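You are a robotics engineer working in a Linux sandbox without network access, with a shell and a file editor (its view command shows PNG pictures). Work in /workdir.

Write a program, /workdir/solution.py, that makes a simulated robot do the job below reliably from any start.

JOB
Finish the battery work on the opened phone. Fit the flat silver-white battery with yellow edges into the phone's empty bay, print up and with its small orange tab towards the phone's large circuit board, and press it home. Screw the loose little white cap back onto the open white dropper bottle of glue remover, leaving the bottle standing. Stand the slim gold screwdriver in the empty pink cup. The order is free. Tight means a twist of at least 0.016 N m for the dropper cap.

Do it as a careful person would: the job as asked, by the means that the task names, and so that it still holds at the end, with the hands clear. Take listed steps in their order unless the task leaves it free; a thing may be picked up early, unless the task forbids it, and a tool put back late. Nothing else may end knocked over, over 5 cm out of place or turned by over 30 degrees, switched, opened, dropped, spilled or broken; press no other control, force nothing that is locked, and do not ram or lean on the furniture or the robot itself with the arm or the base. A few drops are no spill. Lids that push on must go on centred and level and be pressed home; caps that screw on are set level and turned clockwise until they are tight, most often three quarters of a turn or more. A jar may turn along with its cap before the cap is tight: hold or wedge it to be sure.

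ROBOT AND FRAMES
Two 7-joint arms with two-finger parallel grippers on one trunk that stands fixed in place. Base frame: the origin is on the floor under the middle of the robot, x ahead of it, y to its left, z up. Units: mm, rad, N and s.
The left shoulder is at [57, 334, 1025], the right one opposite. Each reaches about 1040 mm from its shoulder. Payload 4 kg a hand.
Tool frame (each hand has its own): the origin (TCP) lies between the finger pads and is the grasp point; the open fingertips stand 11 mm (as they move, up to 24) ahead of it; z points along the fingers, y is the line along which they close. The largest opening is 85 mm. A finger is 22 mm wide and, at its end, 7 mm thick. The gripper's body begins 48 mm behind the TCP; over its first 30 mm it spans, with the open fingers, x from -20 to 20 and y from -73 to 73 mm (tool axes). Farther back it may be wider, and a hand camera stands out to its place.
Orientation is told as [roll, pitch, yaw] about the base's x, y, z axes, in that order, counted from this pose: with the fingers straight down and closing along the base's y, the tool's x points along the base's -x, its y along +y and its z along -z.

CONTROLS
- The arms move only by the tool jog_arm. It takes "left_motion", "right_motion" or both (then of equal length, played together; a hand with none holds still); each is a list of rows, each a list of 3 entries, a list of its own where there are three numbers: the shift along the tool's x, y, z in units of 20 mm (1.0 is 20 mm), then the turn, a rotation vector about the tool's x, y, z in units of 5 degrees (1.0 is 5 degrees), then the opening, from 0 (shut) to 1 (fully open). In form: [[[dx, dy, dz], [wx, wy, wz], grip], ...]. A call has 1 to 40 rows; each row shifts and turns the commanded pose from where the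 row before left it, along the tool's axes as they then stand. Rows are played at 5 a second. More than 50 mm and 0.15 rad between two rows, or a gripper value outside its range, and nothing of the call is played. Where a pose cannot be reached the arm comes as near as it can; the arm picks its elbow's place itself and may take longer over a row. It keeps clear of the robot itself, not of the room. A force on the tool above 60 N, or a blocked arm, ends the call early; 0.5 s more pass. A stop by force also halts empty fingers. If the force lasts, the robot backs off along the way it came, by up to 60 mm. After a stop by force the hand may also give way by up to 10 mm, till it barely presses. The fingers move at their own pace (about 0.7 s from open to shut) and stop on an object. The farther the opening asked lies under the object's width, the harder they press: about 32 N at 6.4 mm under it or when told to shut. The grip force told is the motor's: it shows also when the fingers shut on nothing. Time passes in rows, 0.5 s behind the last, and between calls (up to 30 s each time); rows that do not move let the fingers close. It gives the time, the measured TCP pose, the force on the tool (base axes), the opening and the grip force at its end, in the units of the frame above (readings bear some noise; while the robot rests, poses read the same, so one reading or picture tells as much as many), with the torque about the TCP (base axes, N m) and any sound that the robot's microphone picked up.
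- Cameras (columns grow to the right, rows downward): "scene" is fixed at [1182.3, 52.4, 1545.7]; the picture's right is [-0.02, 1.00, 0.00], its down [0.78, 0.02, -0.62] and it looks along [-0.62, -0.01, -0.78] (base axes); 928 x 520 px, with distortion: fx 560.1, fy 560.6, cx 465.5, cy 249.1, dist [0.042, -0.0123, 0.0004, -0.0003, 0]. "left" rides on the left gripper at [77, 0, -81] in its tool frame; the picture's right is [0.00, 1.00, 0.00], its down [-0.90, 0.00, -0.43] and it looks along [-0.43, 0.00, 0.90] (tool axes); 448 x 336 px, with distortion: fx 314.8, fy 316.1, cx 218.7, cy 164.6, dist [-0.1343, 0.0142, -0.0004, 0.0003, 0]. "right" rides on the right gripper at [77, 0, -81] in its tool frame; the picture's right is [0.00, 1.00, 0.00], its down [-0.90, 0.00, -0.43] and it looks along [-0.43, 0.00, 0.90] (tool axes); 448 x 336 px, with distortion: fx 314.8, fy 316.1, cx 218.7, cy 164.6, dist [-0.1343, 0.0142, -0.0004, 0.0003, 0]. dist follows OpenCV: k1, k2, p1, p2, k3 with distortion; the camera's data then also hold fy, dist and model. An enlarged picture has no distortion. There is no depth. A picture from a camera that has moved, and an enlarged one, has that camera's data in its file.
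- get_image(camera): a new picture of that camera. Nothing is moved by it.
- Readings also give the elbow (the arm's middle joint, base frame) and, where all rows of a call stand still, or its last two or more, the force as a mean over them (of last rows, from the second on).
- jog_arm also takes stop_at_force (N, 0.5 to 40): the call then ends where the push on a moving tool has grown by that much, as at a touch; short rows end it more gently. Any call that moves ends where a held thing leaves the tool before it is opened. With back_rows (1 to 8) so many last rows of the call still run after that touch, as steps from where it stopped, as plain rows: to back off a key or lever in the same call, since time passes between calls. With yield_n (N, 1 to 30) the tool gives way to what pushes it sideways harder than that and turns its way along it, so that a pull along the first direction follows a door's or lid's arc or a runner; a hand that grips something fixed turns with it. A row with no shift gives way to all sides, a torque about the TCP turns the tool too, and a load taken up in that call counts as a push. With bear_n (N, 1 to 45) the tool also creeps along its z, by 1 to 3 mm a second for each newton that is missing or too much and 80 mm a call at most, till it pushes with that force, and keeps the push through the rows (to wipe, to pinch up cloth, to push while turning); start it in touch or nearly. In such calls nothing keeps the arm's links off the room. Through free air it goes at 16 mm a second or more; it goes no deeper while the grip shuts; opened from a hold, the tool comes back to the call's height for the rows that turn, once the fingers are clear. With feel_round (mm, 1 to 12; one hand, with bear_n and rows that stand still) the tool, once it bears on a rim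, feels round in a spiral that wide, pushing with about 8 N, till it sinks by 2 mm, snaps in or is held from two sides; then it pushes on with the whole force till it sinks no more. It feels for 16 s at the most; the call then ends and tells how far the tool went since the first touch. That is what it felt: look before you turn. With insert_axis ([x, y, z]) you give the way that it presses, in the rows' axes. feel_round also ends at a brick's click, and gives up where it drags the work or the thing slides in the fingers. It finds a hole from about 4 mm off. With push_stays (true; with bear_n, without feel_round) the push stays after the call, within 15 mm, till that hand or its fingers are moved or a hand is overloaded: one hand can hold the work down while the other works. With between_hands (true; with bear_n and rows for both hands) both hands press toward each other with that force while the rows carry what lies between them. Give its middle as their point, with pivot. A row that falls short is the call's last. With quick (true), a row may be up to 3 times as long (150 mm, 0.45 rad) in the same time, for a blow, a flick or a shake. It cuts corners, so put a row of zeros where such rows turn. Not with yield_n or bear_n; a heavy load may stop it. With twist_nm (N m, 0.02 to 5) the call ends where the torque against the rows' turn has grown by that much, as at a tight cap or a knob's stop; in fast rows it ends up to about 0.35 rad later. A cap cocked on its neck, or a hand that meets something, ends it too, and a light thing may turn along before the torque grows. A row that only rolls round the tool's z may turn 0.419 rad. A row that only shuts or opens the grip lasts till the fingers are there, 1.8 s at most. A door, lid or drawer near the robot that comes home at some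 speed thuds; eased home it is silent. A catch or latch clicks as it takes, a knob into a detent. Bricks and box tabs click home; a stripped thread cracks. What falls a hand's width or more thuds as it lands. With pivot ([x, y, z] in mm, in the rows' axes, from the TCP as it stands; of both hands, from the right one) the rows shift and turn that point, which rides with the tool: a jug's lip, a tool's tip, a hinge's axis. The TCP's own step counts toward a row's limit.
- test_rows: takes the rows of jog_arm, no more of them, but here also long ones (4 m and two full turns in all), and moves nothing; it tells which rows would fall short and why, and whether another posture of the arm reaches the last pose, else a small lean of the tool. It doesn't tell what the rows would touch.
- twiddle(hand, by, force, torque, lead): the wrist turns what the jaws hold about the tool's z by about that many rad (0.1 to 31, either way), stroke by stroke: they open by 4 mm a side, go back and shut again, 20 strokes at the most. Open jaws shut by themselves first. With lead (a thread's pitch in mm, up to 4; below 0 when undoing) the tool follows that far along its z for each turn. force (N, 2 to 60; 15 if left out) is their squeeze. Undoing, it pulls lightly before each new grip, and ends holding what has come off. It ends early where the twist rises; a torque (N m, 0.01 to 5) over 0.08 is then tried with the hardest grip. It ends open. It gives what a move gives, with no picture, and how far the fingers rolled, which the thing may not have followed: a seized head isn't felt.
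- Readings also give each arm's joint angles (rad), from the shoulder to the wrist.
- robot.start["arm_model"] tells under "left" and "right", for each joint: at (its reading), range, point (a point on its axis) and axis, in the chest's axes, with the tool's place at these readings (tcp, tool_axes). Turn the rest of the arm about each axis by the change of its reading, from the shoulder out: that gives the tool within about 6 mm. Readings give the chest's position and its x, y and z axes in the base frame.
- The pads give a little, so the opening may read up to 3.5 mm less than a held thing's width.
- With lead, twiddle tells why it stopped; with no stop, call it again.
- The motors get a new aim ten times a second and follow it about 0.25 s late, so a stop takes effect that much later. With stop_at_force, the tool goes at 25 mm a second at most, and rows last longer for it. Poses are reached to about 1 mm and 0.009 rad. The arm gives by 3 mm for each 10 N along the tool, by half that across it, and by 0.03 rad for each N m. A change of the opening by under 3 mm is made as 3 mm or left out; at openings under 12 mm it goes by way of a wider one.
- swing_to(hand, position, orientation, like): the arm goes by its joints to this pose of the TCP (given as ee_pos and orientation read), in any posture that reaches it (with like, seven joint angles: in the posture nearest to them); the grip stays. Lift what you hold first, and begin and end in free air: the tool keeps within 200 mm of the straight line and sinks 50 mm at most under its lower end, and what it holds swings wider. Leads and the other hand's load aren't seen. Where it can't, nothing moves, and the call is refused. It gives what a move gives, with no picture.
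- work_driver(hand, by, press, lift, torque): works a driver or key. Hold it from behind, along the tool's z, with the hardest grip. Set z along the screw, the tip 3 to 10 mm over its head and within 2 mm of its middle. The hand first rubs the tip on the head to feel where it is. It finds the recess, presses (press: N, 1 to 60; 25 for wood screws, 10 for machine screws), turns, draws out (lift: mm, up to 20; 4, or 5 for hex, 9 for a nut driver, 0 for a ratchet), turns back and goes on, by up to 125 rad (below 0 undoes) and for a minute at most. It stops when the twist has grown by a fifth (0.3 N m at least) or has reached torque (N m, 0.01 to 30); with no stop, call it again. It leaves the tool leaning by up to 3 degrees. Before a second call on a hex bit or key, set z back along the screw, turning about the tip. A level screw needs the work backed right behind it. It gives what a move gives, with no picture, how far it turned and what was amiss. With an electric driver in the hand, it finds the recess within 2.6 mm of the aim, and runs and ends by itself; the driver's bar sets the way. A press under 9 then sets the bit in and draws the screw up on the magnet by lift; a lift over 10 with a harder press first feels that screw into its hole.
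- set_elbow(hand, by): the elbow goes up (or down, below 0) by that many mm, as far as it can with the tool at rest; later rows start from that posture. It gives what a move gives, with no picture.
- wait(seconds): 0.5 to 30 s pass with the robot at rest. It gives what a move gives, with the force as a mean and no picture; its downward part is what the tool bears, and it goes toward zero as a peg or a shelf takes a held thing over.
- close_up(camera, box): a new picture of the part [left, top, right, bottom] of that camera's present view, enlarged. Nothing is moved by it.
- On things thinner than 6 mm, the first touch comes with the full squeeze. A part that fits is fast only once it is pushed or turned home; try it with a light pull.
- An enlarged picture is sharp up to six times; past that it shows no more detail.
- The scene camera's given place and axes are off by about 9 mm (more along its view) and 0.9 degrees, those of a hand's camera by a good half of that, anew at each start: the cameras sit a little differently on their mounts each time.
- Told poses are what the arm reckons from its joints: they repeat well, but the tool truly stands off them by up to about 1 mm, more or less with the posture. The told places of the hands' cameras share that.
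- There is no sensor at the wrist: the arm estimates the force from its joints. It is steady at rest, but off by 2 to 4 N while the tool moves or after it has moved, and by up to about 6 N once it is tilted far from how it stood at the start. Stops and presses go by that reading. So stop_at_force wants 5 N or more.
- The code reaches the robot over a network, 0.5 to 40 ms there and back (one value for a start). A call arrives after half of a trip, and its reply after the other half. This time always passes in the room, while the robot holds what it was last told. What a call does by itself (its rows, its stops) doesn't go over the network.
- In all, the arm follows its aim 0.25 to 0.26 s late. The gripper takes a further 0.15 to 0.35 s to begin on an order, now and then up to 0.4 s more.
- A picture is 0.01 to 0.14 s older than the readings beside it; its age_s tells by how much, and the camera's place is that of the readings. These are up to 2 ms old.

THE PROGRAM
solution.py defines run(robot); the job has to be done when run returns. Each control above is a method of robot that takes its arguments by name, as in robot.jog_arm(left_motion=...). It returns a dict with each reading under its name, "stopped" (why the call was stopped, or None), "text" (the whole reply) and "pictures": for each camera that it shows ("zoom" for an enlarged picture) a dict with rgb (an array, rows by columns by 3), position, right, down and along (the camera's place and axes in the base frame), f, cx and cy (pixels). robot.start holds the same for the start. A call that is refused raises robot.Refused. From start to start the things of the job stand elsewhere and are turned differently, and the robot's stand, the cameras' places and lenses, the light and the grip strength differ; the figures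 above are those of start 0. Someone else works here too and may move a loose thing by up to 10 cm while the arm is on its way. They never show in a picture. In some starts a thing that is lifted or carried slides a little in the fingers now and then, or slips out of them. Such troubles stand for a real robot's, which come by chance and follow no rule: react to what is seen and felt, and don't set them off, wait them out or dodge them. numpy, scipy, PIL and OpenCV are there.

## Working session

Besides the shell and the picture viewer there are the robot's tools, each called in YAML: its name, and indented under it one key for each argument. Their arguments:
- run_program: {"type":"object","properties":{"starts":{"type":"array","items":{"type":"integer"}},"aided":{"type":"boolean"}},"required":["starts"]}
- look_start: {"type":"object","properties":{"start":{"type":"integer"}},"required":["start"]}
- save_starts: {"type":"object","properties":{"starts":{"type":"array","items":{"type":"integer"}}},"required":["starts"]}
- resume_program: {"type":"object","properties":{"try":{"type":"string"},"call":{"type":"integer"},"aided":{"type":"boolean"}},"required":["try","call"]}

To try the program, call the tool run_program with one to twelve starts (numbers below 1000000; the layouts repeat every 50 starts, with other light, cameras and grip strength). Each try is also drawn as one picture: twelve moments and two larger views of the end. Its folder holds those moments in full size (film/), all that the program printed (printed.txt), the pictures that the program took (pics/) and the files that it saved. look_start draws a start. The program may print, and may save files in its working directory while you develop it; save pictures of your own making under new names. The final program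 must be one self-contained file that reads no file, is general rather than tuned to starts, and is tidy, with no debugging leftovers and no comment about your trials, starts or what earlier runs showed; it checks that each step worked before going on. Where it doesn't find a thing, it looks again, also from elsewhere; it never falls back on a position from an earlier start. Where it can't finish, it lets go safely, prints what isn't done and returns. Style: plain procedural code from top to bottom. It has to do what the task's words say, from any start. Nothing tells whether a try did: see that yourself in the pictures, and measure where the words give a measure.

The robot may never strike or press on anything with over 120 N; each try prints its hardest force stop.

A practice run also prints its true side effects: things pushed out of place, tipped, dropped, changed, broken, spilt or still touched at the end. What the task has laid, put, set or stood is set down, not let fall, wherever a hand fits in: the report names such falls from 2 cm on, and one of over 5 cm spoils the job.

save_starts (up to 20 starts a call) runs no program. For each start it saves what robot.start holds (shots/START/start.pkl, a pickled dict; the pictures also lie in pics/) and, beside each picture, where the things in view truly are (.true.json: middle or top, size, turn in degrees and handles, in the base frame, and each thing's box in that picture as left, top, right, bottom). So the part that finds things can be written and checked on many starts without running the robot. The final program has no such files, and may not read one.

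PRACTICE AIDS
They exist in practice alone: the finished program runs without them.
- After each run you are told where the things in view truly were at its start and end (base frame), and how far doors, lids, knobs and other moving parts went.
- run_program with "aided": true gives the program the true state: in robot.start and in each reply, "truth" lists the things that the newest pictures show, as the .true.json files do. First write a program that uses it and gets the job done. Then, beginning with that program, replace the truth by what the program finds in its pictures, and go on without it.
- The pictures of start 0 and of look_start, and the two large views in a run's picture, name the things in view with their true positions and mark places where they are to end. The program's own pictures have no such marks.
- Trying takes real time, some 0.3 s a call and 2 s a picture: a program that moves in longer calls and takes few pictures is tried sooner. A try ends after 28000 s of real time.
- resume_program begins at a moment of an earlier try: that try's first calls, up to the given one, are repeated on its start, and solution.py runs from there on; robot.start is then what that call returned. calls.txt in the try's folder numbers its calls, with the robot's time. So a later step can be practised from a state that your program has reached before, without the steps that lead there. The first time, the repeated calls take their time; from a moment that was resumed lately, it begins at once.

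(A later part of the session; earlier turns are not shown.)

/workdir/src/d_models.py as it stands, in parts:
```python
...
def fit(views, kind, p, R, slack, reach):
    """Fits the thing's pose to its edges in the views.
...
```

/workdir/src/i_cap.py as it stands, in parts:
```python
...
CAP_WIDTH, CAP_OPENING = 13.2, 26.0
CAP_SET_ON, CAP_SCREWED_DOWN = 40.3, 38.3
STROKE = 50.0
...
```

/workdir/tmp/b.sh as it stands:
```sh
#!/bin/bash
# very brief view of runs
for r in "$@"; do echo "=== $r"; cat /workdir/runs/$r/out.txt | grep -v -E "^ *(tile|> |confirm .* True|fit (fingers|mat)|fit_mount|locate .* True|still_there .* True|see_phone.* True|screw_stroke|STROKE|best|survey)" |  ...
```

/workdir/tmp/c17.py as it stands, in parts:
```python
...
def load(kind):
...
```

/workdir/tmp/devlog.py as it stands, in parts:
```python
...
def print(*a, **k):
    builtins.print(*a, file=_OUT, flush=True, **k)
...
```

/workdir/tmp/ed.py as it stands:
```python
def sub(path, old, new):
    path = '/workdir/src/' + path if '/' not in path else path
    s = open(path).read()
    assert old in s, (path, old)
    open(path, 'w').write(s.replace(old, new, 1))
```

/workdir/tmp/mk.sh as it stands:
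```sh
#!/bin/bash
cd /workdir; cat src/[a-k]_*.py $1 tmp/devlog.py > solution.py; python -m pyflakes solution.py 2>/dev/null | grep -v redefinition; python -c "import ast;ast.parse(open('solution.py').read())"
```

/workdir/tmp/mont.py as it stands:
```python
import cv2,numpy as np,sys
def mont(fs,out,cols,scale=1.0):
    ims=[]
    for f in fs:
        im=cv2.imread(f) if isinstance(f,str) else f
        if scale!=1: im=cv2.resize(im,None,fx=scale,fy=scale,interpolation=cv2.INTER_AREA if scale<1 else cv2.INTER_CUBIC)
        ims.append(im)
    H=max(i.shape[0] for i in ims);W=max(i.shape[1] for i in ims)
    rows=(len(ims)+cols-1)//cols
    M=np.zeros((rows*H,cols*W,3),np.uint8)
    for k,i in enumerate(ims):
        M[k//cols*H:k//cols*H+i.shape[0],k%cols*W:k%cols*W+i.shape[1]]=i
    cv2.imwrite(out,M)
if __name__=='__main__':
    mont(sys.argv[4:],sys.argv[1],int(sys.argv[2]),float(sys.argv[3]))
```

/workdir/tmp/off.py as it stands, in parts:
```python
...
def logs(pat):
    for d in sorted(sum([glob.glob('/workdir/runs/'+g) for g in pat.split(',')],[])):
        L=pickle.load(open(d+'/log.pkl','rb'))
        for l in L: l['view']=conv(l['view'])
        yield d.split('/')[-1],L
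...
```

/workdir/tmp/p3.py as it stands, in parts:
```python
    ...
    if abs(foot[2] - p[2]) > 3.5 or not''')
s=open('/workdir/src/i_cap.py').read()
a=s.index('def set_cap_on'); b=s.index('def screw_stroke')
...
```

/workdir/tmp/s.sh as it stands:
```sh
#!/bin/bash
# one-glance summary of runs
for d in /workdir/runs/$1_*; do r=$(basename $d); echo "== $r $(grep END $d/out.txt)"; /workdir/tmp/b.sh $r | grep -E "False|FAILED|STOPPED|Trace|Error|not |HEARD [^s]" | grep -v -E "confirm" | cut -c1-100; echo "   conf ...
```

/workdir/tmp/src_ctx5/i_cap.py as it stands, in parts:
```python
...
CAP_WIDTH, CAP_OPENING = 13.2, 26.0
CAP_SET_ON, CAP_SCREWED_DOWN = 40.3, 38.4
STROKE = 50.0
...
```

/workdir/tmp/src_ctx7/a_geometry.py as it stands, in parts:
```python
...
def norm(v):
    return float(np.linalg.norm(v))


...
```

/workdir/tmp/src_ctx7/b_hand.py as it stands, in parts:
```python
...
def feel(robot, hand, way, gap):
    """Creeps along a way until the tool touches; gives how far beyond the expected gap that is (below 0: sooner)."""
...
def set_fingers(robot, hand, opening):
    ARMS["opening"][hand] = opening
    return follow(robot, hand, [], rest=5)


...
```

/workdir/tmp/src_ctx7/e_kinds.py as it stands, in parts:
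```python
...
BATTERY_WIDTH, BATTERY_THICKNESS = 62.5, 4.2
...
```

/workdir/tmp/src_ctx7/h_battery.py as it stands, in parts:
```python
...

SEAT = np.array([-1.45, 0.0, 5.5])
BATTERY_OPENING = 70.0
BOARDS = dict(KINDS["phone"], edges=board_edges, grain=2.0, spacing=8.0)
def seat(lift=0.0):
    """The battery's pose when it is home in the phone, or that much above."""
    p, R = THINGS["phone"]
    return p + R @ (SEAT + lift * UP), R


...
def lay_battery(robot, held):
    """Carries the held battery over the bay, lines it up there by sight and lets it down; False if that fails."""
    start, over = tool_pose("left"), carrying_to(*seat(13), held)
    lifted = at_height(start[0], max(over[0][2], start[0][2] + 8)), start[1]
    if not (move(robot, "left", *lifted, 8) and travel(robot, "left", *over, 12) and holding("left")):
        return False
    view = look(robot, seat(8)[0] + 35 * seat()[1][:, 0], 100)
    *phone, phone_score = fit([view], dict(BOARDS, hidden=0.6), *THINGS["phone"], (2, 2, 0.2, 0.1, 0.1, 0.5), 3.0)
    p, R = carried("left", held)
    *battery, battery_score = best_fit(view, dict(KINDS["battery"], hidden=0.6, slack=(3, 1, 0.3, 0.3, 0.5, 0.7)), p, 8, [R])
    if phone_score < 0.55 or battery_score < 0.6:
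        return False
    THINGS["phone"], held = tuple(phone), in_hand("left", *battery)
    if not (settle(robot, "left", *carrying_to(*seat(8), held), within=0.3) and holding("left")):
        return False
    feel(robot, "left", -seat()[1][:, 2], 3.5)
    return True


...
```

```bash
cd /workdir && for s in 12 7; do echo == $s; awk '/^> fit_battery/,/^fit_battery/' runs/039_start$s/out.txt | grep -E "TRUTH|feel|offset|  > [cps]|HEARD|STOP|fit " | grep -v "^    seat_off" | sed -E 's/ +/ /g' | cut -c1-110 | tail -n +8; done
```

```text
== 12
 TRUTH battery [844.0, 15.0, 782.0] -99.0 4 t 99.5
 TRUTH battery [843.0, 15.0, 777.0] -99.0 4 t 103.6
 feel 1.3 True went [-0.5 -0.1 -4.8] heel [837.3 16.3 774.3] F [0.3, -0.3, 0.6]
 seat_offset -> (1.39 0.14) t 118.1
 > press_battery t 118.1 call 89
 feel -0.4 True went [ 0.6 -0.5 -6.6] heel [837.8 15.3 776.6] F [0.3, -0.1, 0.6]
 TRUTH battery [845.0, 15.0, 775.0] -99.0 6 t 130.2
 TRUTH phone [853.0, 10.0, 772.0] -99.0 4 t 135.3
 TRUTH battery [849.0, 12.0, 775.0] -99.0 5 t 137.8
 STOPPED: stopped in row 10 (left hand): the arm was blocked; the commanded pose is now the measured one 140.9
 seat_offset -> (1.26 0.11) t 151.0
 > slide_battery t 151.0 call 107
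 feel -0.4 True went [-0.3 0.5 -6.6] heel [842. 13. 776.8] F [0.4, -0.9, 2.8]
 seat_offset -> (0.63 0.94) t 177.6
 > press_battery t 177.6 call 127
 feel -0.6 True went [ 0. -0.4 -6.4] heel [842.1 11.5 775.6] F [0.1, -1.0, 0.3]
 TRUTH battery [848.0, 10.0, 773.0] -100.0 4 t 186.7
 HEARD snap 189.2
 seat_offset -> (0.93 0.86) t 202.5
== 7
 > set_down t 121.9 call 84
 seat_offset -> (20.02 1.68) t 131.5
 > carry_battery t 131.5 call 92
 > pick_battery t 131.5 call 92
 feel 3.6 True went [ 1.6 -0.2 -10.6] heel [889.1 -17. 771.1] F [3.0, 2.4, 0.2]
 TRUTH battery [893.0, -16.0, 785.0] -97.0 4 t 151.8
 TRUTH battery [896.0, -37.0, 785.0] -100.0 5 t 152.9
 fit board 1 ([891.22 -34.95 767.2 ] E[ -0.4 -2.6 -10. ] 0.82) #31
 TRUTH battery [896.0, -36.0, 780.0] -100.0 5 t 154.2
 feel -3.5 True went [-0.3 -0.9 0. ] heel [890.3 -34.4 775.1] F [2.1, 1.7, 0.0]
 TRUTH battery [896.0, -35.0, 776.0] -100.0 6 t 164.5
 seat_offset -> (1.25 0.81) t 178.7
 > press_battery t 178.7 call 129
 feel 0.2 True went [ 1.1 -0.4 -7.2] heel [891.1 -35.2 777. ] F [3.1, 0.0, 0.8]
 TRUTH battery [898.0, -37.0, 774.0] -100.0 5 t 191.2
 TRUTH phone [903.0, -39.0, 772.0] -99.0 4 t 193.7
 TRUTH battery [900.0, -39.0, 774.0] -100.0 5 t 196.2
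 STOPPED: stopped in row 10 (left hand): the arm was blocked; the commanded pose is now the measured one 199.3
 seat_offset -> (2.42 0.09) t 209.1
 > slide_battery t 209.1 call 147
 feel -0.9 True went [ 0.7 -0.2 -6.1] heel [895.7 -38.9 776.6] F [3.9, 1.8, 0.4]
 seat_offset -> (1.14 1.04) t 232.9
 > press_battery t 232.9 call 165
 feel -1.5 True went [ 0. -0.4 -5.5] heel [891.8 -38. 776.5] F [3.2, 1.9, 0.8]
 TRUTH phone [906.0, -41.0, 772.0] -100.0 4 t 248.3
 HEARD snap 250.8
 TRUTH phone [904.0, -39.0, 772.0] -98.0 4 t 250.8
 TRUTH battery [897.0, -38.0, 773.0] -97.0 4 t 250.8
 seat_offset -> (0.94 1.21) t 263.8
```

```bash
cd /workdir && cat > tmp/v3.py <<'EOF'
exec(open('/workdir/tmp/off.py').read())
import os
for d in sorted(glob.glob('runs/03[4569]_*')):
    L=pickle.load(open(d+'/log.pkl','rb')); s='%-12s'%d[5:]
    for l in L:
        if l['tag'].endswith('see_phone') and len(l.get('best',[]))==2:
            (p,R,_),(q,Q,_)=[b[-1] for b in l['best']]
            o=R.T@(q-p)-[-1.45,0,5.5]
            if norm(o[:2])<8: s+=' (%5.2f %5.2f %5.2f)'%tuple(o)
    print(s)
EOF
python tmp/v3.py
```

```text
034_start1   (-0.75 -0.02 -0.86) (-0.73 -0.51 -1.93)
034_start26  (-0.60 -0.97  0.31) (-0.60 -0.58 -0.86)
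034_start35  (-1.09 -1.23 12.59) (-0.67 -0.47 -0.79)
034_start9   (-0.95 -0.86 -0.02) (-0.68 -0.76 -1.38)
035_start13  ( 0.12  1.53  1.49) (-0.56 -0.53 -0.88)
035_start16  (-0.53 -0.20 -0.14) (-0.60 -0.44  0.18)
035_start2   (-0.64 -0.47 -0.18) (-0.70 -0.59 -1.42)
035_start35  (-0.96 -0.63  1.08) (-0.62 -0.42 -0.81)
036_start0   (-0.69 -0.54 -0.17) (-0.57 -0.48 -1.21)
036_start21  (-0.79 -0.66  0.77) (-0.62 -0.49 -0.08)
036_start24  (-0.70 -0.69 -0.00) (-0.63 -0.59 -0.80)
036_start36  (-0.91 -0.56  0.80) (-0.59 -0.60 -0.36)
039_start10  (-1.45 -2.45  1.87) (-0.64 -0.62 -0.88)
039_start11  (-0.81 -0.48 -0.15) (-0.59 -0.29 -1.03)
039_start12  (-0.33  1.36  1.37) ( 0.58  1.12  1.81) (-0.59 -0.23 -0.47) (-0.69 -0.62 -1.17)
039_start14  (-0.62  0.13  0.09) (-0.67 -0.36 -0.54)
039_start3   (-0.73 -0.49  1.34) (-0.92 -1.58 11.89)
039_start5   (-0.86 -0.14 -0.55) (-0.69 -0.41 -1.43)
039_start7   ( 1.20  0.36  1.86) ( 2.42  0.01  0.02) (-1.03 -0.49  0.03) (-0.70 -0.62 -1.46)
039_start8   (-0.86 -0.66 -0.33) (-0.71 -0.62 -1.38)
```

```bash
cd /workdir && cat > tmp/v4.py <<'EOF'
exec(open('/workdir/tmp/off.py').read()); exec(open('/workdir/src/h_battery.py').read())
rows=[]
for name,L in logs('035_*,036_*,039_*'):
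    lay=[l for l in L if l['tag'].endswith('lay_battery')]
    pr=[l for l in L if l['tag'].endswith('press_battery/still_there:battery')]
    if not lay or not pr: continue
    l=lay[-1]; ph=l['fits'][0][-1]; bt=l['best'][0][-1]; p,R=l['pose']
    tb,tp=(np.array(l['seen'][n]['centre'],float) for n in('battery','phone'))
    te=L[-1]['seen']; home=np.array(te['battery']['centre'])-te['phone']['centre']
    m=ph[1].T@(bt[0]-ph[0]); t=ph[1].T@(tb-tp); h=ph[1].T@home
    s='%-12s inhand y %5.2f  meas-truth %s home %s'%(name,(R.T@(bt[0]-p))[1],m-t,h)
    rows.append(np.r_[m-t,h])
    l=pr[-1]; *phone,sc=fit([l['view']],dict(BOARDS,hidden=0.8),*l['things']['phone'],(2,2,0.2,0.1,0.1,0.5),3.0)
    q,Q=l['best'][0][-1][:2]
    print(s,' press view',phone[1].T@(q-phone[0]),'%.2f'%sc)
r=np.mean(rows,0); print(r, 'home as measured in the lay view', r[:3]+r[3:], np.std(rows,0)/len(rows)**.5)
EOF
python tmp/v4.py
```

```text
035_start13  inhand y  1.10  meas-truth [ 4.9  -0.75  3.95] home [-6.98 -0.14  1.5 ]  press view [-1.45  2.21  7.44] 0.70
035_start16  inhand y  0.45  meas-truth [ 5.96 -0.52  2.96] home [-7.   -0.16  1.4 ]  press view [-2.14  0.19  5.82] 0.70
035_start35  inhand y  0.97  meas-truth [ 5.87 -0.75  3.75] home [-6.99 -0.12  1.48]  press view [-2.44  0.08  6.2 ] 0.77
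036_start0   inhand y  0.99  meas-truth [ 5.46 -0.58  3.65] home [-6.98 -0.14  1.48]  press view [-2.27 -0.11  6.08] 0.73
036_start21  inhand y  0.87  meas-truth [ 5.89 -0.72  3.36] home [-6.    0.01  1.39]  press view [-2.38  0.11  6.21] 0.75
036_start24  inhand y  0.72  meas-truth [ 5.85 -0.91  3.08] home [-6.98 -0.13  1.48]  press view [-2.11 -0.12  6.26] 0.73
036_start36  inhand y -0.12  meas-truth [ 5.79 -0.69  3.34] home [-6.99 -0.14  1.44]  press view [-2.34  0.04  6.19] 0.70
039_start11  inhand y  0.79  meas-truth [ 5.46 -0.82  3.41] home [-6.01  0.    1.37]  press view [-2.26 -0.16  5.74] 0.76
039_start12  inhand y  0.44  meas-truth [ 5.59 -1.25  3.34] home [-6.01 -0.01  1.36]  press view [-1.7 -0.   6.1] 0.75
039_start14  inhand y  0.50  meas-truth [ 5.47 -0.76  2.47] home [-7.01 -0.16  1.37]  press view [-2.23  0.32  5.63] 0.72
039_start3   inhand y  1.69  meas-truth [ 5.37 -0.9   4.08] home [-6.98 -0.16  1.5 ]  press view [-2.08  0.01  5.78] 0.87
039_start5   inhand y  0.28  meas-truth [ 5.94 -0.24  2.68] home [-7.   -0.15  1.41]  press view [-2.41  0.3   5.54] 0.71
039_start7   inhand y  0.58  meas-truth [ 4.17 -0.34  5.7 ] home [-7.01 -0.24  1.32]  press view [-2.46  0.17  5.52] 0.76
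039_start8   inhand y  0.77  meas-truth [ 5.55 -1.69  2.39] home [-7.01 -0.16  1.34]  press view [-2.41 -0.1   5.53] 0.66
[ 5.52 -0.78  3.44 -6.78 -0.12  1.42] home as measured in the lay view [-1.27 -0.9   4.86] [0.13 0.09 0.21 0.11 0.02 0.02]
```

```bash
cd /workdir && python - <<'EOF'
exec(open('tmp/ed.py').read())
sub('src/h_battery.py','SEAT = np.array([-1.45, 0.0, 5.5])','SEAT = np.array([-1.5, -0.6, 5.5])')
sub('src/i_cap.py','40.3, 38.3','40.3, 38.4')
EOF
tmp/mk.sh
```

```text
(no output)
```

run_program:
  starts: [15,17,18,19,20,22,23,25]
  aided: true

```text
start 15: the program ran to its end; ended at 458 s after 277 calls; force stops 0; side effects: none; picture: runs/040_start15/film.png
truly, at the start (base frame, mm): opened phone middle [901.0, -37.0, 772.0], turned -99.0 degrees; glue remover bottle middle [888.0, 213.0, 779.0], turned -121.0 degrees; precision screwdriver middle [825.0, -153.0, 767.0], turned 0.0 degrees; cup top [875.0, -160.0, 767.0], turned -90.0 degrees; warm preset key middle [820.0, -324.0, 868.0], slid to -0.0 (shut 0.0, open 2.0); temperature up key middle [833.0, -295.0, 868.0], slid to -0.0 (shut 0.0, open 2.0); temperature down key middle [843.0, -273.0, 868.0], slid to -0.0 (shut 0.0, open 2.0); station power switch middle [818.0, -323.0, 829.0], turned to 12.0 degrees (shut -12.0, open 12.0); hot air handpiece middle [830.0, -389.0, 854.0], turned -108.0 degrees; air flow dial middle [833.0, -282.0, 834.0], turned to 120.0 degrees (shut 0.0, open 240.0); near clamp screw middle [836.0, 293.0, 772.0], turned to -0.0 degrees (shut -3240.0, open 3240.0); dropper cap middle [840.0, 200.0, 770.0], turned -90.0 degrees
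truly, at the end (base frame, mm): opened phone middle [898.0, -31.0, 772.0], turned -96.0 degrees; glue remover bottle middle [887.0, 211.0, 779.0], turned 58.0 degrees; precision screwdriver middle [885.0, -157.0, 813.0], turned 134.0 degrees; cup top [875.0, -160.0, 767.0], turned -90.0 degrees; warm preset key middle [820.0, -324.0, 868.0], slid to -0.0 (shut 0.0, open 2.0); hot air handpiece middle [830.0, -389.0, 854.0], turned -108.0 degrees; near clamp screw middle [836.0, 293.0, 772.0], turned to -0.0 degrees (shut -3240.0, open 3240.0); dropper cap middle [887.0, 211.0, 809.0], turned 115.0 degrees; temperature up key middle [833.0, -295.0, 868.0], slid to -0.0 (shut 0.0, open 2.0); station power switch middle [818.0, -323.0, 829.0], turned to 12.0 degrees (shut -12.0, open 12.0); tape scrap middle [869.0, 177.0, 760.0], turned -90.0 degrees; temperature down key middle [843.0, -273.0, 868.0], slid to -0.0 (shut 0.0, open 2.0); air flow dial middle [833.0, -282.0, 834.0], turned to 120.0 degrees (shut 0.0, open 240.0); near holder jaw middle [884.0, 299.0, 776.0], slid to 0.0 (shut -18.0, open 18.0); charging port board middle [829.0, -24.0, 768.0], turned -96.0 degrees; board holder middle [918.0, 315.0, 770.0], turned -83.0 degrees
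truly, parts that move: warm preset key slides from 0 (shut) to 2 (open) mm: -0 at the start, -0 to -0 on the way, -0 at the end; temperature up key slides from 0 (shut) to 2 (open) mm: -0 at the start, -0 to -0 on the way, -0 at the end; temperature down key slides from 0 (shut) to 2 (open) mm: -0 at the start, -0 to -0 on the way, -0 at the end; station power switch turns from -12 (shut) to 12 (open) degrees: 12 at the start, 12 to 12 on the way, 12 at the end; air flow dial turns from 0 (shut) to 240 (open) degrees: 120 at the start, 120 to 120 on the way, 120 at the end; near clamp screw turns from -3240 (shut) to 3240 (open) degrees: -0 at the start, -0 to -0 on the way, -0 at the end; near holder jaw slides from -18 (shut) to 18 (open) mm: 0 at the start, 0 to 0 on the way, 0 at the end; far holder jaw slides from -18 (shut) to 18 (open) mm: 0 at the start, 0 to 0 on the way, 0 at the end

start 17: the program ran to its end; ended at 524 s after 335 calls; force stops 0; side effects: none; picture: runs/040_start17/film.png
truly, at the start (base frame, mm): opened phone middle [851.0, -87.0, 772.0], turned -99.0 degrees; glue remover bottle middle [826.0, 169.0, 779.0], turned 43.0 degrees; precision screwdriver middle [775.0, -203.0, 767.0], turned 0.0 degrees; cup top [825.0, -210.0, 767.0], turned -90.0 degrees; temperature up key middle [783.0, -345.0, 868.0], slid to -0.0 (shut 0.0, open 2.0); temperature down key middle [793.0, -323.0, 868.0], slid to -0.0 (shut 0.0, open 2.0); warm preset key middle [770.0, -374.0, 868.0], slid to -0.0 (shut 0.0, open 2.0); near clamp screw middle [786.0, 243.0, 772.0], turned to -0.0 degrees (shut -3240.0, open 3240.0); dropper cap middle [790.0, 150.0, 770.0], turned -90.0 degrees; air flow dial middle [783.0, -332.0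, 834.0], turned to 120.0 degrees (shut 0.0, open 240.0); station power switch middle [768.0, -373.0, 829.0], turned to 12.0 degrees (shut -12.0, open 12.0); hot air handpiece middle [780.0, -439.0, 854.0], turned -108.0 degrees; tape scrap middle [819.0, 127.0, 760.0], turned -90.0 degrees; near holder jaw middle [834.0, 249.0, 776.0], slid to 0.0 (shut -18.0, open 18.0); phone battery middle [817.0, 35.0, 765.0], turned -90.0 degrees; pen cup middle [825.0, -210.0, 793.0], turned -90.0 degrees
truly, at the end (base frame, mm): opened phone middle [851.0, -80.0, 772.0], turned -96.0 degrees; glue remover bottle middle [910.0, 147.0, 779.0], turned -113.0 degrees; precision screwdriver middle [836.0, -210.0, 813.0], turned 112.0 degrees; cup top [825.0, -210.0, 767.0], turned -90.0 degrees; warm preset key middle [770.0, -374.0, 868.0], slid to -0.0 (shut 0.0, open 2.0); near clamp screw middle [786.0, 243.0, 772.0], turned to -0.0 degrees (shut -3240.0, open 3240.0); hot air handpiece middle [780.0, -439.0, 854.0], turned -108.0 degrees; temperature up key middle [783.0, -345.0, 868.0], slid to -0.0 (shut 0.0, open 2.0); temperature down key middle [793.0, -323.0, 868.0], slid to -0.0 (shut 0.0, open 2.0); station power switch middle [768.0, -373.0, 829.0], turned to 12.0 degrees (shut -12.0, open 12.0); air flow dial middle [783.0, -332.0, 834.0], turned to 120.0 degrees (shut 0.0, open 240.0); near holder jaw middle [834.0, 249.0, 776.0], slid to 0.0 (shut -18.0, open 18.0); tape scrap middle [819.0, 127.0, 760.0], turned -90.0 degrees; board holder middle [868.0, 265.0, 770.0], turned -83.0 degrees; hot air station middle [838.0, -401.0, 843.0], turned -114.0 degrees; dropper cap middle [910.0, 147.0, 809.0], turned 150.0 degrees
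truly, parts that move: temperature up key slides from 0 (shut) to 2 (open) mm: -0 at the start, -0 to -0 on the way, -0 at the end; temperature down key slides from 0 (shut) to 2 (open) mm: -0 at the start, -0 to -0 on the way, -0 at the end; warm preset key slides from 0 (shut) to 2 (open) mm: -0 at the start, -0 to -0 on the way, -0 at the end; near clamp screw turns from -3240 (shut) to 3240 (open) degrees: -0 at the start, -0 to -0 on the way, -0 at the end; air flow dial turns from 0 (shut) to 240 (open) degrees: 120 at the start, 120 to 120 on the way, 120 at the end; station power switch turns from -12 (shut) to 12 (open) degrees: 12 at the start, 12 to 12 on the way, 12 at the end; near holder jaw slides from -18 (shut) to 18 (open) mm: 0 at the start, 0 to 0 on the way, 0 at the end; far holder jaw slides from -18 (shut) to 18 (open) mm: 0 at the start, 0 to 0 on the way, 0 at the end

start 18: the program ran to its end; ended at 442 s after 281 calls; force stops 0; side effects: none; picture: runs/040_start18/film.png
truly, at the start (base frame, mm): opened phone middle [901.0, 13.0, 772.0], turned -99.0 degrees; glue remover bottle middle [897.0, 242.0, 779.0], turned 21.0 degrees; precision screwdriver middle [825.0, -103.0, 767.0], turned 0.0 degrees; cup top [875.0, -110.0, 767.0], turned -90.0 degrees; dropper cap middle [840.0, 250.0, 770.0], turned -90.0 degrees
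truly, at the end (base frame, mm): opened phone middle [899.0, 19.0, 772.0], turned -97.0 degrees; glue remover bottle middle [897.0, 242.0, 779.0], turned -122.0 degrees; precision screwdriver middle [885.0, -108.0, 812.0], turned 114.0 degrees; cup top [874.0, -110.0, 767.0], turned -88.0 degrees; hot air handpiece middle [830.0, -339.0, 854.0], turned -108.0 degrees; warm preset key middle [820.0, -274.0, 868.0], slid to -0.0 (shut 0.0, open 2.0); dropper cap middle [897.0, 242.0, 809.0], turned 152.0 degrees; tape scrap middle [869.0, 227.0, 760.0], turned -90.0 degrees; temperature up key middle [833.0, -245.0, 868.0], slid to -0.0 (shut 0.0, open 2.0); station power switch middle [818.0, -273.0, 829.0], turned to 12.0 degrees (shut -12.0, open 12.0); charging port board middle [831.0, 27.0, 769.0], turned -97.0 degrees; temperature down key middle [843.0, -223.0, 868.0], slid to -0.0 (shut 0.0, open 2.0); near holder jaw middle [884.0, 349.0, 776.0], slid to 0.0 (shut -18.0, open 18.0); air flow dial middle [833.0, -232.0, 834.0], turned to 120.0 degrees (shut 0.0, open 240.0); phone battery middle [893.0, 19.0, 773.0], turned -97.0 degrees; foam scrap middle [947.0, 198.0, 761.0], turned -90.0 degrees
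truly, parts that move: warm preset key slides from 0 (shut) to 2 (open) mm: -0 at the start, -0 to -0 on the way, -0 at the end; temperature up key slides from 0 (shut) to 2 (open) mm: -0 at the start, -0 to -0 on the way, -0 at the end; station power switch turns from -12 (shut) to 12 (open) degrees: 12 at the start, 12 to 12 on the way, 12 at the end; temperature down key slides from 0 (shut) to 2 (open) mm: -0 at the start, -0 to -0 on the way, -0 at the end; air flow dial turns from 0 (shut) to 240 (open) degrees: 120 at the start, 120 to 120 on the way, 120 at the end; near clamp screw turns from -3240 (shut) to 3240 (open) degrees: -0 at the start, -0 to -0 on the way, -0 at the end; near holder jaw slides from -18 (shut) to 18 (open) mm: 0 at the start, 0 to 0 on the way, 0 at the end; far holder jaw slides from -18 (shut) to 18 (open) mm: 0 at the start, 0 to 0 on the way, 0 at the end

start 19: the program ran to its end; ended at 462 s after 298 calls; force stops 0; side effects: none; picture: runs/040_start19/film.png
truly, at the start (base frame, mm): opened phone middle [851.0, -37.0, 772.0], turned -99.0 degrees; glue remover bottle middle [888.0, 180.0, 779.0], turned 92.0 degrees; precision screwdriver middle [775.0, -153.0, 767.0], turned 0.0 degrees; cup top [825.0, -160.0, 767.0], turned -90.0 degrees; near clamp screw middle [786.0, 293.0, 772.0], turned to -0.0 degrees (shut -3240.0, open 3240.0); dropper cap middle [790.0, 200.0, 770.0], turned -90.0 degrees; temperature up key middle [783.0, -294.0, 868.0], slid to -0.0 (shut 0.0, open 2.0); temperature down key middle [793.0, -273.0, 868.0], slid to -0.0 (shut 0.0, open 2.0); warm preset key middle [770.0, -324.0, 868.0], slid to -0.0 (shut 0.0, open 2.0); air flow dial middle [784.0, -282.0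, 834.0], turned to 120.0 degrees (shut 0.0, open 240.0); station power switch middle [768.0, -323.0, 829.0], turned to 12.0 degrees (shut -12.0, open 12.0); near holder jaw middle [834.0, 300.0, 776.0], slid to 0.0 (shut -18.0, open 18.0); ribbon cable middle [775.0, 440.0, 761.0], turned 0.0 degrees
truly, at the end (base frame, mm): opened phone middle [849.0, -30.0, 772.0], turned -96.0 degrees; glue remover bottle middle [884.0, 179.0, 779.0], turned -87.0 degrees; precision screwdriver middle [835.0, -159.0, 813.0], turned 107.0 degrees; cup top [825.0, -160.0, 767.0], turned -90.0 degrees; warm preset key middle [770.0, -324.0, 868.0], slid to -0.0 (shut 0.0, open 2.0); hot air handpiece middle [780.0, -388.0, 854.0], turned -108.0 degrees; near clamp screw middle [786.0, 293.0, 772.0], turned to -0.0 degrees (shut -3240.0, open 3240.0); temperature up key middle [783.0, -294.0, 868.0], slid to -0.0 (shut 0.0, open 2.0); station power switch middle [768.0, -323.0, 829.0], turned to 12.0 degrees (shut -12.0, open 12.0); tape scrap middle [819.0, 177.0, 760.0], turned -90.0 degrees; temperature down key middle [793.0, -273.0, 868.0], slid to -0.0 (shut 0.0, open 2.0); near holder jaw middle [834.0, 300.0, 776.0], slid to 0.0 (shut -18.0, open 18.0); air flow dial middle [784.0, -282.0, 834.0], turned to 120.0 degrees (shut 0.0, open 240.0); dropper cap middle [884.0, 179.0, 809.0], turned 116.0 degrees; charging port board middle [780.0, -23.0, 768.0], turned -96.0 degrees; hot air station middle [838.0, -351.0, 843.0], turned -114.0 degrees
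truly, parts that move: near clamp screw turns from -3240 (shut) to 3240 (open) degrees: -0 at the start, -0 to -0 on the way, -0 at the end; temperature up key slides from 0 (shut) to 2 (open) mm: -0 at the start, -0 to -0 on the way, -0 at the end; temperature down key slides from 0 (shut) to 2 (open) mm: -0 at the start, -0 to -0 on the way, -0 at the end; warm preset key slides from 0 (shut) to 2 (open) mm: -0 at the start, -0 to -0 on the way, -0 at the end; air flow dial turns from 0 (shut) to 240 (open) degrees: 120 at the start, 120 to 120 on the way, 120 at the end; station power switch turns from -12 (shut) to 12 (open) degrees: 12 at the start, 12 to 12 on the way, 12 at the end; near holder jaw slides from -18 (shut) to 18 (open) mm: 0 at the start, 0 to 0 on the way, 0 at the end; far holder jaw slides from -18 (shut) to 18 (open) mm: 0 at the start, 0 to 0 on the way, 0 at the end

start 20: the program ran to its end; ended at 446 s after 279 calls; force stops 0; side effects: none; picture: runs/040_start20/film.png
truly, at the start (base frame, mm): opened phone middle [801.0, 13.0, 772.0], turned -99.0 degrees; glue remover bottle middle [806.0, 261.0, 779.0], turned 105.0 degrees; precision screwdriver middle [725.0, -103.0, 767.0], turned 0.0 degrees; cup top [775.0, -110.0, 767.0], turned -90.0 degrees; temperature up key middle [733.0, -245.0, 868.0], slid to -0.0 (shut 0.0, open 2.0); temperature down key middle [743.0, -223.0, 868.0], slid to -0.0 (shut 0.0, open 2.0); warm preset key middle [720.0, -274.0, 868.0], slid to -0.0 (shut 0.0, open 2.0); air flow dial middle [733.0, -232.0, 834.0], turned to 120.0 degrees (shut 0.0, open 240.0); station power switch middle [718.0, -273.0, 829.0], turned to 12.0 degrees (shut -12.0, open 12.0); hot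 air handpiece middle [730.0, -339.0, 854.0], turned -108.0 degrees; pen cup middle [775.0, -110.0, 793.0], turned -90.0 degrees; glue wad middle [781.0, -144.0, 763.0], turned -91.0 degrees; hot air station middle [788.0, -301.0, 843.0], turned -114.0 degrees; charging port board middle [732.0, 24.0, 768.0], turned -99.0 degrees; rubber scrap middle [806.0, -146.0, 761.0], turned -90.0 degrees; earthing lead middle [694.0, -300.0, 701.0]
truly, at the end (base frame, mm): opened phone middle [800.0, 13.0, 772.0], turned -99.0 degrees; glue remover bottle middle [808.0, 261.0, 779.0], turned -72.0 degrees; precision screwdriver middle [785.0, -108.0, 813.0], turned 125.0 degrees; cup top [775.0, -110.0, 767.0], turned -90.0 degrees; hot air handpiece middle [730.0, -339.0, 854.0], turned -108.0 degrees; dropper cap middle [808.0, 261.0, 809.0], turned 120.0 degrees; tape scrap middle [769.0, 227.0, 760.0], turned -90.0 degrees; near clamp screw middle [736.0, 343.0, 772.0], turned to -0.0 degrees (shut -3240.0, open 3240.0); station power switch middle [718.0, -273.0, 829.0], turned to 12.0 degrees (shut -12.0, open 12.0); charging port board middle [732.0, 24.0, 768.0], turned -99.0 degrees; near holder jaw middle [784.0, 349.0, 776.0], slid to 0.0 (shut -18.0, open 18.0); foam scrap middle [847.0, 198.0, 761.0], turned -90.0 degrees; hot air station middle [788.0, -301.0, 843.0], turned -114.0 degrees; phone battery middle [793.0, 14.0, 773.0], turned -99.0 degrees; repair mat middle [802.0, 26.0, 761.0], turned -88.0 degrees; board holder middle [818.0, 365.0, 770.0], turned -83.0 degrees
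truly, parts that move: temperature up key slides from 0 (shut) to 2 (open) mm: -0 at the start, -0 to -0 on the way, -0 at the end; temperature down key slides from 0 (shut) to 2 (open) mm: -0 at the start, -0 to -0 on the way, -0 at the end; warm preset key slides from 0 (shut) to 2 (open) mm: -0 at the start, -0 to -0 on the way, -0 at the end; air flow dial turns from 0 (shut) to 240 (open) degrees: 120 at the start, 120 to 120 on the way, 120 at the end; station power switch turns from -12 (shut) to 12 (open) degrees: 12 at the start, 12 to 12 on the way, 12 at the end; near clamp screw turns from -3240 (shut) to 3240 (open) degrees: -0 at the start, -0 to -0 on the way, -0 at the end; near holder jaw slides from -18 (shut) to 18 (open) mm: 0 at the start, 0 to 0 on the way, 0 at the end; far holder jaw slides from -18 (shut) to 18 (open) mm: 0 at the start, 0 to 0 on the way, 0 at the end

start 22: the program ran to its end; ended at 599 s after 375 calls; force stops 0; side effects: none; picture: runs/040_start22/film.png
truly, at the start (base frame, mm): opened phone middle [901.0, -37.0, 772.0], turned -99.0 degrees; glue remover bottle middle [890.0, 204.0, 779.0], turned -114.0 degrees; precision screwdriver middle [825.0, -153.0, 767.0], turned 0.0 degrees; cup top [875.0, -160.0, 767.0], turned -90.0 degrees; warm preset key middle [820.0, -324.0, 868.0], slid to -0.0 (shut 0.0, open 2.0); temperature up key middle [833.0, -295.0, 868.0], slid to -0.0 (shut 0.0, open 2.0); station power switch middle [818.0, -323.0, 829.0], turned to 12.0 degrees (shut -12.0, open 12.0); hot air handpiece middle [830.0, -389.0, 854.0], turned -108.0 degrees; air flow dial middle [833.0, -282.0, 834.0], turned to 120.0 degrees (shut 0.0, open 240.0)
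truly, at the end (base frame, mm): opened phone middle [900.0, -35.0, 772.0], turned -97.0 degrees; glue remover bottle middle [887.0, 204.0, 779.0], turned 100.0 degrees; precision screwdriver middle [885.0, -159.0, 813.0], turned 153.0 degrees; cup top [875.0, -160.0, 767.0], turned -90.0 degrees; warm preset key middle [820.0, -324.0, 868.0], slid to -0.0 (shut 0.0, open 2.0); hot air handpiece middle [830.0, -389.0, 854.0], turned -108.0 degrees; near clamp screw middle [836.0, 293.0, 772.0], turned to -0.0 degrees (shut -3240.0, open 3240.0); dropper cap middle [887.0, 204.0, 809.0], turned 151.0 degrees; temperature up key middle [833.0, -295.0, 868.0], slid to -0.0 (shut 0.0, open 2.0); station power switch middle [818.0, -323.0, 829.0], turned to 12.0 degrees (shut -12.0, open 12.0); tape scrap middle [869.0, 177.0, 760.0], turned -90.0 degrees; air flow dial middle [833.0, -282.0, 834.0], turned to 120.0 degrees (shut 0.0, open 240.0); near holder jaw middle [884.0, 299.0, 776.0], slid to 0.0 (shut -18.0, open 18.0); charging port board middle [832.0, -26.0, 768.0], turned -97.0 degrees; ribbon cable middle [825.0, 440.0, 761.0], turned 0.0 degrees; board holder middle [918.0, 315.0, 770.0], turned -83.0 degrees
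truly, parts that move: warm preset key slides from 0 (shut) to 2 (open) mm: -0 at the start, -0 to -0 on the way, -0 at the end; temperature up key slides from 0 (shut) to 2 (open) mm: -0 at the start, -0 to -0 on the way, -0 at the end; station power switch turns from -12 (shut) to 12 (open) degrees: 12 at the start, 12 to 12 on the way, 12 at the end; air flow dial turns from 0 (shut) to 240 (open) degrees: 120 at the start, 120 to 120 on the way, 120 at the end; near clamp screw turns from -3240 (shut) to 3240 (open) degrees: -0 at the start, -0 to -0 on the way, -0 at the end; near holder jaw slides from -18 (shut) to 18 (open) mm: 0 at the start, 0 to 0 on the way, 0 at the end; far holder jaw slides from -18 (shut) to 18 (open) mm: 0 at the start, 0 to 0 on the way, 0 at the end; temperature down key slides from 0 (shut) to 2 (open) mm: -0 at the start, -0 to -0 on the way, -0 at the end

start 23: the program ran to its end; ended at 478 s after 301 calls; force stops 0; side effects: none; picture: runs/040_start23/film.png
truly, at the start (base frame, mm): opened phone middle [851.0, -37.0, 772.0], turned -99.0 degrees; glue remover bottle middle [888.0, 170.0, 779.0], turned -156.0 degrees; precision screwdriver middle [775.0, -153.0, 767.0], turned 0.0 degrees; cup top [825.0, -160.0, 767.0], turned -90.0 degrees; warm preset key middle [770.0, -324.0, 868.0], slid to -0.0 (shut 0.0, open 2.0); temperature up key middle [783.0, -294.0, 868.0], slid to -0.0 (shut 0.0, open 2.0); air flow dial middle [784.0, -282.0, 834.0], turned to 120.0 degrees (shut 0.0, open 240.0); station power switch middle [768.0, -323.0, 829.0], turned to 12.0 degrees (shut -12.0, open 12.0); hot air handpiece middle [780.0, -388.0, 854.0], turned -108.0 degrees; dropper cap middle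 [790.0, 200.0, 770.0], turned -90.0 degrees; near clamp screw middle [786.0, 293.0, 772.0], turned to -0.0 degrees (shut -3240.0, open 3240.0); tape scrap middle [819.0, 177.0, 760.0], turned -90.0 degrees; pen cup middle [825.0, -160.0, 793.0], turned -90.0 degrees; phone battery middle [817.0, 85.0, 765.0], turned -90.0 degrees; charging port board middle [782.0, -26.0, 768.0], turned -99.0 degrees; glue wad middle [831.0, -193.0, 763.0], turned -91.0 degrees
truly, at the end (base frame, mm): opened phone middle [849.0, -37.0, 772.0], turned -98.0 degrees; glue remover bottle middle [886.0, 169.0, 779.0], turned 31.0 degrees; precision screwdriver middle [835.0, -158.0, 813.0], turned 133.0 degrees; cup top [825.0, -160.0, 767.0], turned -90.0 degrees; warm preset key middle [770.0, -324.0, 868.0], slid to -0.0 (shut 0.0, open 2.0); hot air handpiece middle [780.0, -388.0, 854.0], turned -108.0 degrees; near clamp screw middle [786.0, 293.0, 772.0], turned to -0.0 degrees (shut -3240.0, open 3240.0); temperature up key middle [783.0, -294.0, 868.0], slid to -0.0 (shut 0.0, open 2.0); station power switch middle [768.0, -323.0, 829.0], turned to 12.0 degrees (shut -12.0, open 12.0); tape scrap middle [819.0, 177.0, 760.0], turned -90.0 degrees; air flow dial middle [784.0, -282.0, 834.0], turned to 120.0 degrees (shut 0.0, open 240.0); near holder jaw middle [834.0, 300.0, 776.0], slid to 0.0 (shut -18.0, open 18.0); dropper cap middle [886.0, 169.0, 809.0], turned 122.0 degrees; charging port board middle [780.0, -27.0, 768.0], turned -98.0 degrees; hot air station middle [838.0, -351.0, 843.0], turned -114.0 degrees; board holder middle [867.0, 315.0, 770.0], turned -83.0 degrees
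truly, parts that move: warm preset key slides from 0 (shut) to 2 (open) mm: -0 at the start, -0 to -0 on the way, -0 at the end; temperature up key slides from 0 (shut) to 2 (open) mm: -0 at the start, -0 to -0 on the way, -0 at the end; air flow dial turns from 0 (shut) to 240 (open) degrees: 120 at the start, 120 to 120 on the way, 120 at the end; station power switch turns from -12 (shut) to 12 (open) degrees: 12 at the start, 12 to 12 on the way, 12 at the end; near clamp screw turns from -3240 (shut) to 3240 (open) degrees: -0 at the start, -0 to -0 on the way, -0 at the end; near holder jaw slides from -18 (shut) to 18 (open) mm: 0 at the start, 0 to 0 on the way, 0 at the end; far holder jaw slides from -18 (shut) to 18 (open) mm: 0 at the start, 0 to 0 on the way, 0 at the end; temperature down key slides from 0 (shut) to 2 (open) mm: -0 at the start, -0 to -0 on the way, -0 at the end

start 25: the program ran to its end; ended at 465 s after 278 calls; force stops 0; side effects: none; picture: runs/040_start25/film.png
truly, at the start (base frame, mm): opened phone middle [851.0, -87.0, 772.0], turned -99.0 degrees; glue remover bottle middle [885.0, 175.0, 779.0], turned 97.0 degrees; precision screwdriver middle [775.0, -203.0, 767.0], turned 0.0 degrees; cup top [825.0, -210.0, 767.0], turned -90.0 degrees; warm preset key middle [770.0, -374.0, 868.0], slid to -0.0 (shut 0.0, open 2.0); temperature up key middle [783.0, -345.0, 868.0], slid to -0.0 (shut 0.0, open 2.0); temperature down key middle [793.0, -323.0, 868.0], slid to -0.0 (shut 0.0, open 2.0); station power switch middle [768.0, -373.0, 829.0], turned to 12.0 degrees (shut -12.0, open 12.0); hot air handpiece middle [780.0, -439.0, 854.0], turned -108.0 degrees; air flow dial middle [783.0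, -332.0, 834.0], turned to 120.0 degrees (shut 0.0, open 240.0); near clamp screw middle [786.0, 243.0, 772.0], turned to -0.0 degrees (shut -3240.0, open 3240.0); dropper cap middle [790.0, 150.0, 770.0], turned -90.0 degrees; near holder jaw middle [834.0, 249.0, 776.0], slid to 0.0 (shut -18.0, open 18.0); ribbon cable middle [775.0, 390.0, 761.0], turned 0.0 degrees; phone battery middle [817.0, 35.0, 765.0], turned -90.0 degrees; pen cup middle [825.0, -210.0, 793.0], turned -90.0 degrees
truly, at the end (base frame, mm): opened phone middle [847.0, -82.0, 772.0], turned -97.0 degrees; glue remover bottle middle [883.0, 174.0, 779.0], turned -58.0 degrees; precision screwdriver middle [835.0, -208.0, 813.0], turned 143.0 degrees; cup top [825.0, -210.0, 767.0], turned -90.0 degrees; warm preset key middle [770.0, -374.0, 868.0], slid to -0.0 (shut 0.0, open 2.0); near clamp screw middle [786.0, 243.0, 772.0], turned to -0.0 degrees (shut -3240.0, open 3240.0); hot air handpiece middle [780.0, -439.0, 854.0], turned -108.0 degrees; temperature up key middle [783.0, -345.0, 868.0], slid to -0.0 (shut 0.0, open 2.0); temperature down key middle [793.0, -323.0, 868.0], slid to -0.0 (shut 0.0, open 2.0); station power switch middle [768.0, -373.0, 829.0], turned to 12.0 degrees (shut -12.0, open 12.0); air flow dial middle [783.0, -332.0, 834.0], turned to 120.0 degrees (shut 0.0, open 240.0); near holder jaw middle [834.0, 249.0, 776.0], slid to 0.0 (shut -18.0, open 18.0); tape scrap middle [819.0, 127.0, 760.0], turned -90.0 degrees; dropper cap middle [883.0, 174.0, 809.0], turned 144.0 degrees; ribbon cable middle [775.0, 390.0, 761.0], turned 0.0 degrees; board holder middle [868.0, 265.0, 770.0], turned -83.0 degrees
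truly, parts that move: warm preset key slides from 0 (shut) to 2 (open) mm: -0 at the start, -0 to -0 on the way, -0 at the end; temperature up key slides from 0 (shut) to 2 (open) mm: -0 at the start, -0 to -0 on the way, -0 at the end; temperature down key slides from 0 (shut) to 2 (open) mm: -0 at the start, -0 to -0 on the way, -0 at the end; station power switch turns from -12 (shut) to 12 (open) degrees: 12 at the start, 12 to 12 on the way, 12 at the end; air flow dial turns from 0 (shut) to 240 (open) degrees: 120 at the start, 120 to 120 on the way, 120 at the end; near clamp screw turns from -3240 (shut) to 3240 (open) degrees: -0 at the start, -0 to -0 on the way, -0 at the end; near holder jaw slides from -18 (shut) to 18 (open) mm: 0 at the start, 0 to 0 on the way, 0 at the end; far holder jaw slides from -18 (shut) to 18 (open) mm: 0 at the start, 0 to 0 on the way, 0 at the end
```

```bash
cd /workdir; tmp/s.sh 040; sed -i "s/runs\/03\[4569\]_\*/runs\/040_*/" tmp/v3.py; python tmp/v3.py
```

```text
== 040_start15 END 457.6 calls 277 pics 64 real 787
 MOVE FAILED left ([831.91 -92.68 847.92] E[180. -60. -56.]) at ([828.9 -98. 849.7] E[179.2 -58.7 -5
 travel left -> False t 49.2
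   confirms failed:  heights: 38.44 38.43  snap: 1  phone [898.0, -31.0, 772.0] -96.0 3 battery [891.0, -31.0, 773.0] -97.0 3 
== 040_start17 END 523.5 calls 335 pics 81 real 893
 still_there bottle -> False t 194.5
 set_cap_on -> False t 194.5
 carry_cap -> False t 201.0
   confirms failed:  1 phone 2 bottle  heights: 38.47 38.44  snap: 1  phone [851.0, -80.0, 772.0] -96.0 4 battery [844.0, -80.0, 773.0] -97.0 4 
== 040_start18 END 441.7 calls 281 pics 68 real 746
   confirms failed:  1 phone  heights: 38.45 38.43  snap: 1  phone [899.0, 19.0, 772.0] -97.0 3 battery [893.0, 19.0, 773.0] -97.0 3 
== 040_start19 END 461.8 calls 298 pics 69 real 755
   confirms failed:  1 bottle  heights: 38.34 38.29  snap: 1  phone [849.0, -30.0, 772.0] -96.0 3 battery [842.0, -30.0, 773.0] -97.0 3 
== 040_start20 END 446.1 calls 279 pics 65 real 775
   confirms failed:  heights: 38.49 38.45  snap: 1  phone [800.0, 13.0, 772.0] -99.0 4 battery [793.0, 14.0, 773.0] -99.0 4 
== 040_start22 END 599.2 calls 375 pics 92 real 972
 MOVE FAILED left ([823.8 -87.73 855.83] E[180. -60. -56.]) at ([821.8 -92.3 855.9] E[179.9 -59.1 -5
 travel left -> False t 49.0
 STOPPED: stopped in row 8 (left hand): the held thing left the tool; the commanded pose is now the 
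 MOVE FAILED left ([882.97 -33.95 805.49] E[-179.8 -44.5 -9.2]) at ([874.8 3.5 805.1] E[-179.4 -42.9
 travel left -> False t 122.2
 lay_battery -> False t 122.2
 STOPPED: stopped in row 4 (left hand): the held thing left the tool; the commanded pose is now the 
 MOVE FAILED left ([873.4 28. 804.06] E[170.1 -39. 1.1]) at ([873.6 28.1 803.9] E[170.1 -39. 1.1]) [
 lay_battery -> False t 147.2
   confirms failed:  2 battery  heights: 38.31 38.37  snap: 1  phone [900.0, -35.0, 772.0] -97.0 4 battery [894.0, -34.0, 773.0] -96.0 4 
== 040_start23 END 478.2 calls 301 pics 74 real 830
   confirms failed:  1 phone 1 bottle  heights: 38.45 38.26  snap: 1  phone [849.0, -37.0, 772.0] -98.0 4 battery [842.0, -36.0, 773.0] -98.0 4 
== 040_start25 END 465.2 calls 278 pics 68 real 778
   confirms failed:  1 bottle  heights: 38.32 38.18  snap: 1  phone [847.0, -82.0, 772.0] -97.0 3 battery [840.0, -81.0, 773.0] -96.0 3 
040_start15  (-0.76 -1.07  0.04) (-0.62 -0.73 -1.51)
040_start17  (-0.45 -0.85  0.94) (-0.68 -0.46 -0.35)
040_start18  (-0.92 -0.76 -0.15) (-0.66 -0.59 -1.53)
040_start19  (-0.87 -1.14 -0.67) (-0.73 -0.65 -1.21)
040_start20  (-0.90 -0.66  0.02) (-0.74 -0.29  0.37)
040_start22  (-0.98 -3.05  1.52) (-0.12 -2.30  0.53) (-0.69 -0.46 -2.27)
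040_start23  (-0.87 -0.52  1.22) (-0.50 -0.55 -0.03)
040_start25  (-0.78 -0.76 -0.12) (-0.70 -0.65 -1.15)
```

```bash
cd /workdir && for s in 040_start15 040_start19 040_start25 039_start14; do echo == $s; awk '/^> fit_battery/,/^fit_battery/' runs/$s/out.txt | grep -E "TRUTH phone|feel|  > [cps]|HEARD|STOP|lay_battery  ->" | grep -v "^    seat_off" | sed -E 's/ +/ /g' | cut -c1-110 | tail -n +4; done
```

```text
== 040_start15
 feel 1.3 True went [ 0.4 -0.5 -4.8] heel [888. -35. 774.6] F [-0.4, -0.2, 2.8]
 lay_battery -> True t 121.5
 TRUTH phone [900.0, -31.0, 772.0] -97.0 4 t 121.5
 > press_battery t 132.9 call 89
 feel -1.1 True went [ 0.4 -0.2 -5.9] heel [887.7 -30.2 775.6] F [-0.4, 0.3, 2.8]
 TRUTH phone [902.0, -33.0, 772.0] -97.0 4 t 147.9
 HEARD snap 150.5
 TRUTH phone [898.0, -31.0, 772.0] -96.0 3 t 150.5
== 040_start19
 feel 2.4 True went [-0.5 0. -5.9] heel [838. -34.9 774.6] F [-1.6, 0.1, 1.3]
 lay_battery -> True t 118.4
 TRUTH phone [850.0, -31.0, 772.0] -97.0 4 t 118.4
 > press_battery t 129.5 call 103
 feel -0.9 True went [ 0.2 -0.5 -6.1] heel [836.6 -30.1 775.6] F [-0.6, -0.2, 3.4]
 HEARD snap 145.1
== 040_start25
 feel 1.7 True went [ 0. 0.8 -5.2] heel [838.2 -85.2 775.4] F [-0.9, 2.1, 3.3]
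 lay_battery -> True t 118.1
 TRUTH phone [850.0, -82.0, 772.0] -97.0 4 t 118.1
 > press_battery t 129.8 call 99
 feel -1.0 True went [-0.2 0.2 -6. ] heel [837.6 -80.9 776.5] F [-0.5, 1.9, 2.7]
 TRUTH phone [852.0, -84.0, 772.0] -97.0 4 t 145.1
 HEARD snap 147.6
 TRUTH phone [847.0, -82.0, 772.0] -97.0 3 t 147.6
== 039_start14
 feel 1.7 True went [ 0. 0. -5.2] heel [839.1 -34.2 774.8] F [-1.1, -0.9, 3.6]
 lay_battery -> True t 135.8
 > press_battery t 147.2 call 101
 feel -1.2 True went [ 0.2 -0.5 -5.8] heel [837.9 -34. 775.9] F [-0.3, -1.2, 3.2]
 HEARD snap 168.0
 TRUTH phone [849.0, -34.0, 772.0] -97.0 3 t 168.0
```

```bash
cd /workdir && python - <<'EOF'
exec(open('tmp/ed.py').read())
sub('src/h_battery.py','''    feel(robot, "left", -seat()[1][:, 2], 3.5)
    return True''','''    feel(robot, "left", -seat()[1][:, 2], 3.5)
    set_fingers(robot, "left", BATTERY_WIDTH + 4.5)
    return True''')
EOF
tmp/mk.sh; cp -r src tmp/src_ctx8a
```

```text
(no output)
```

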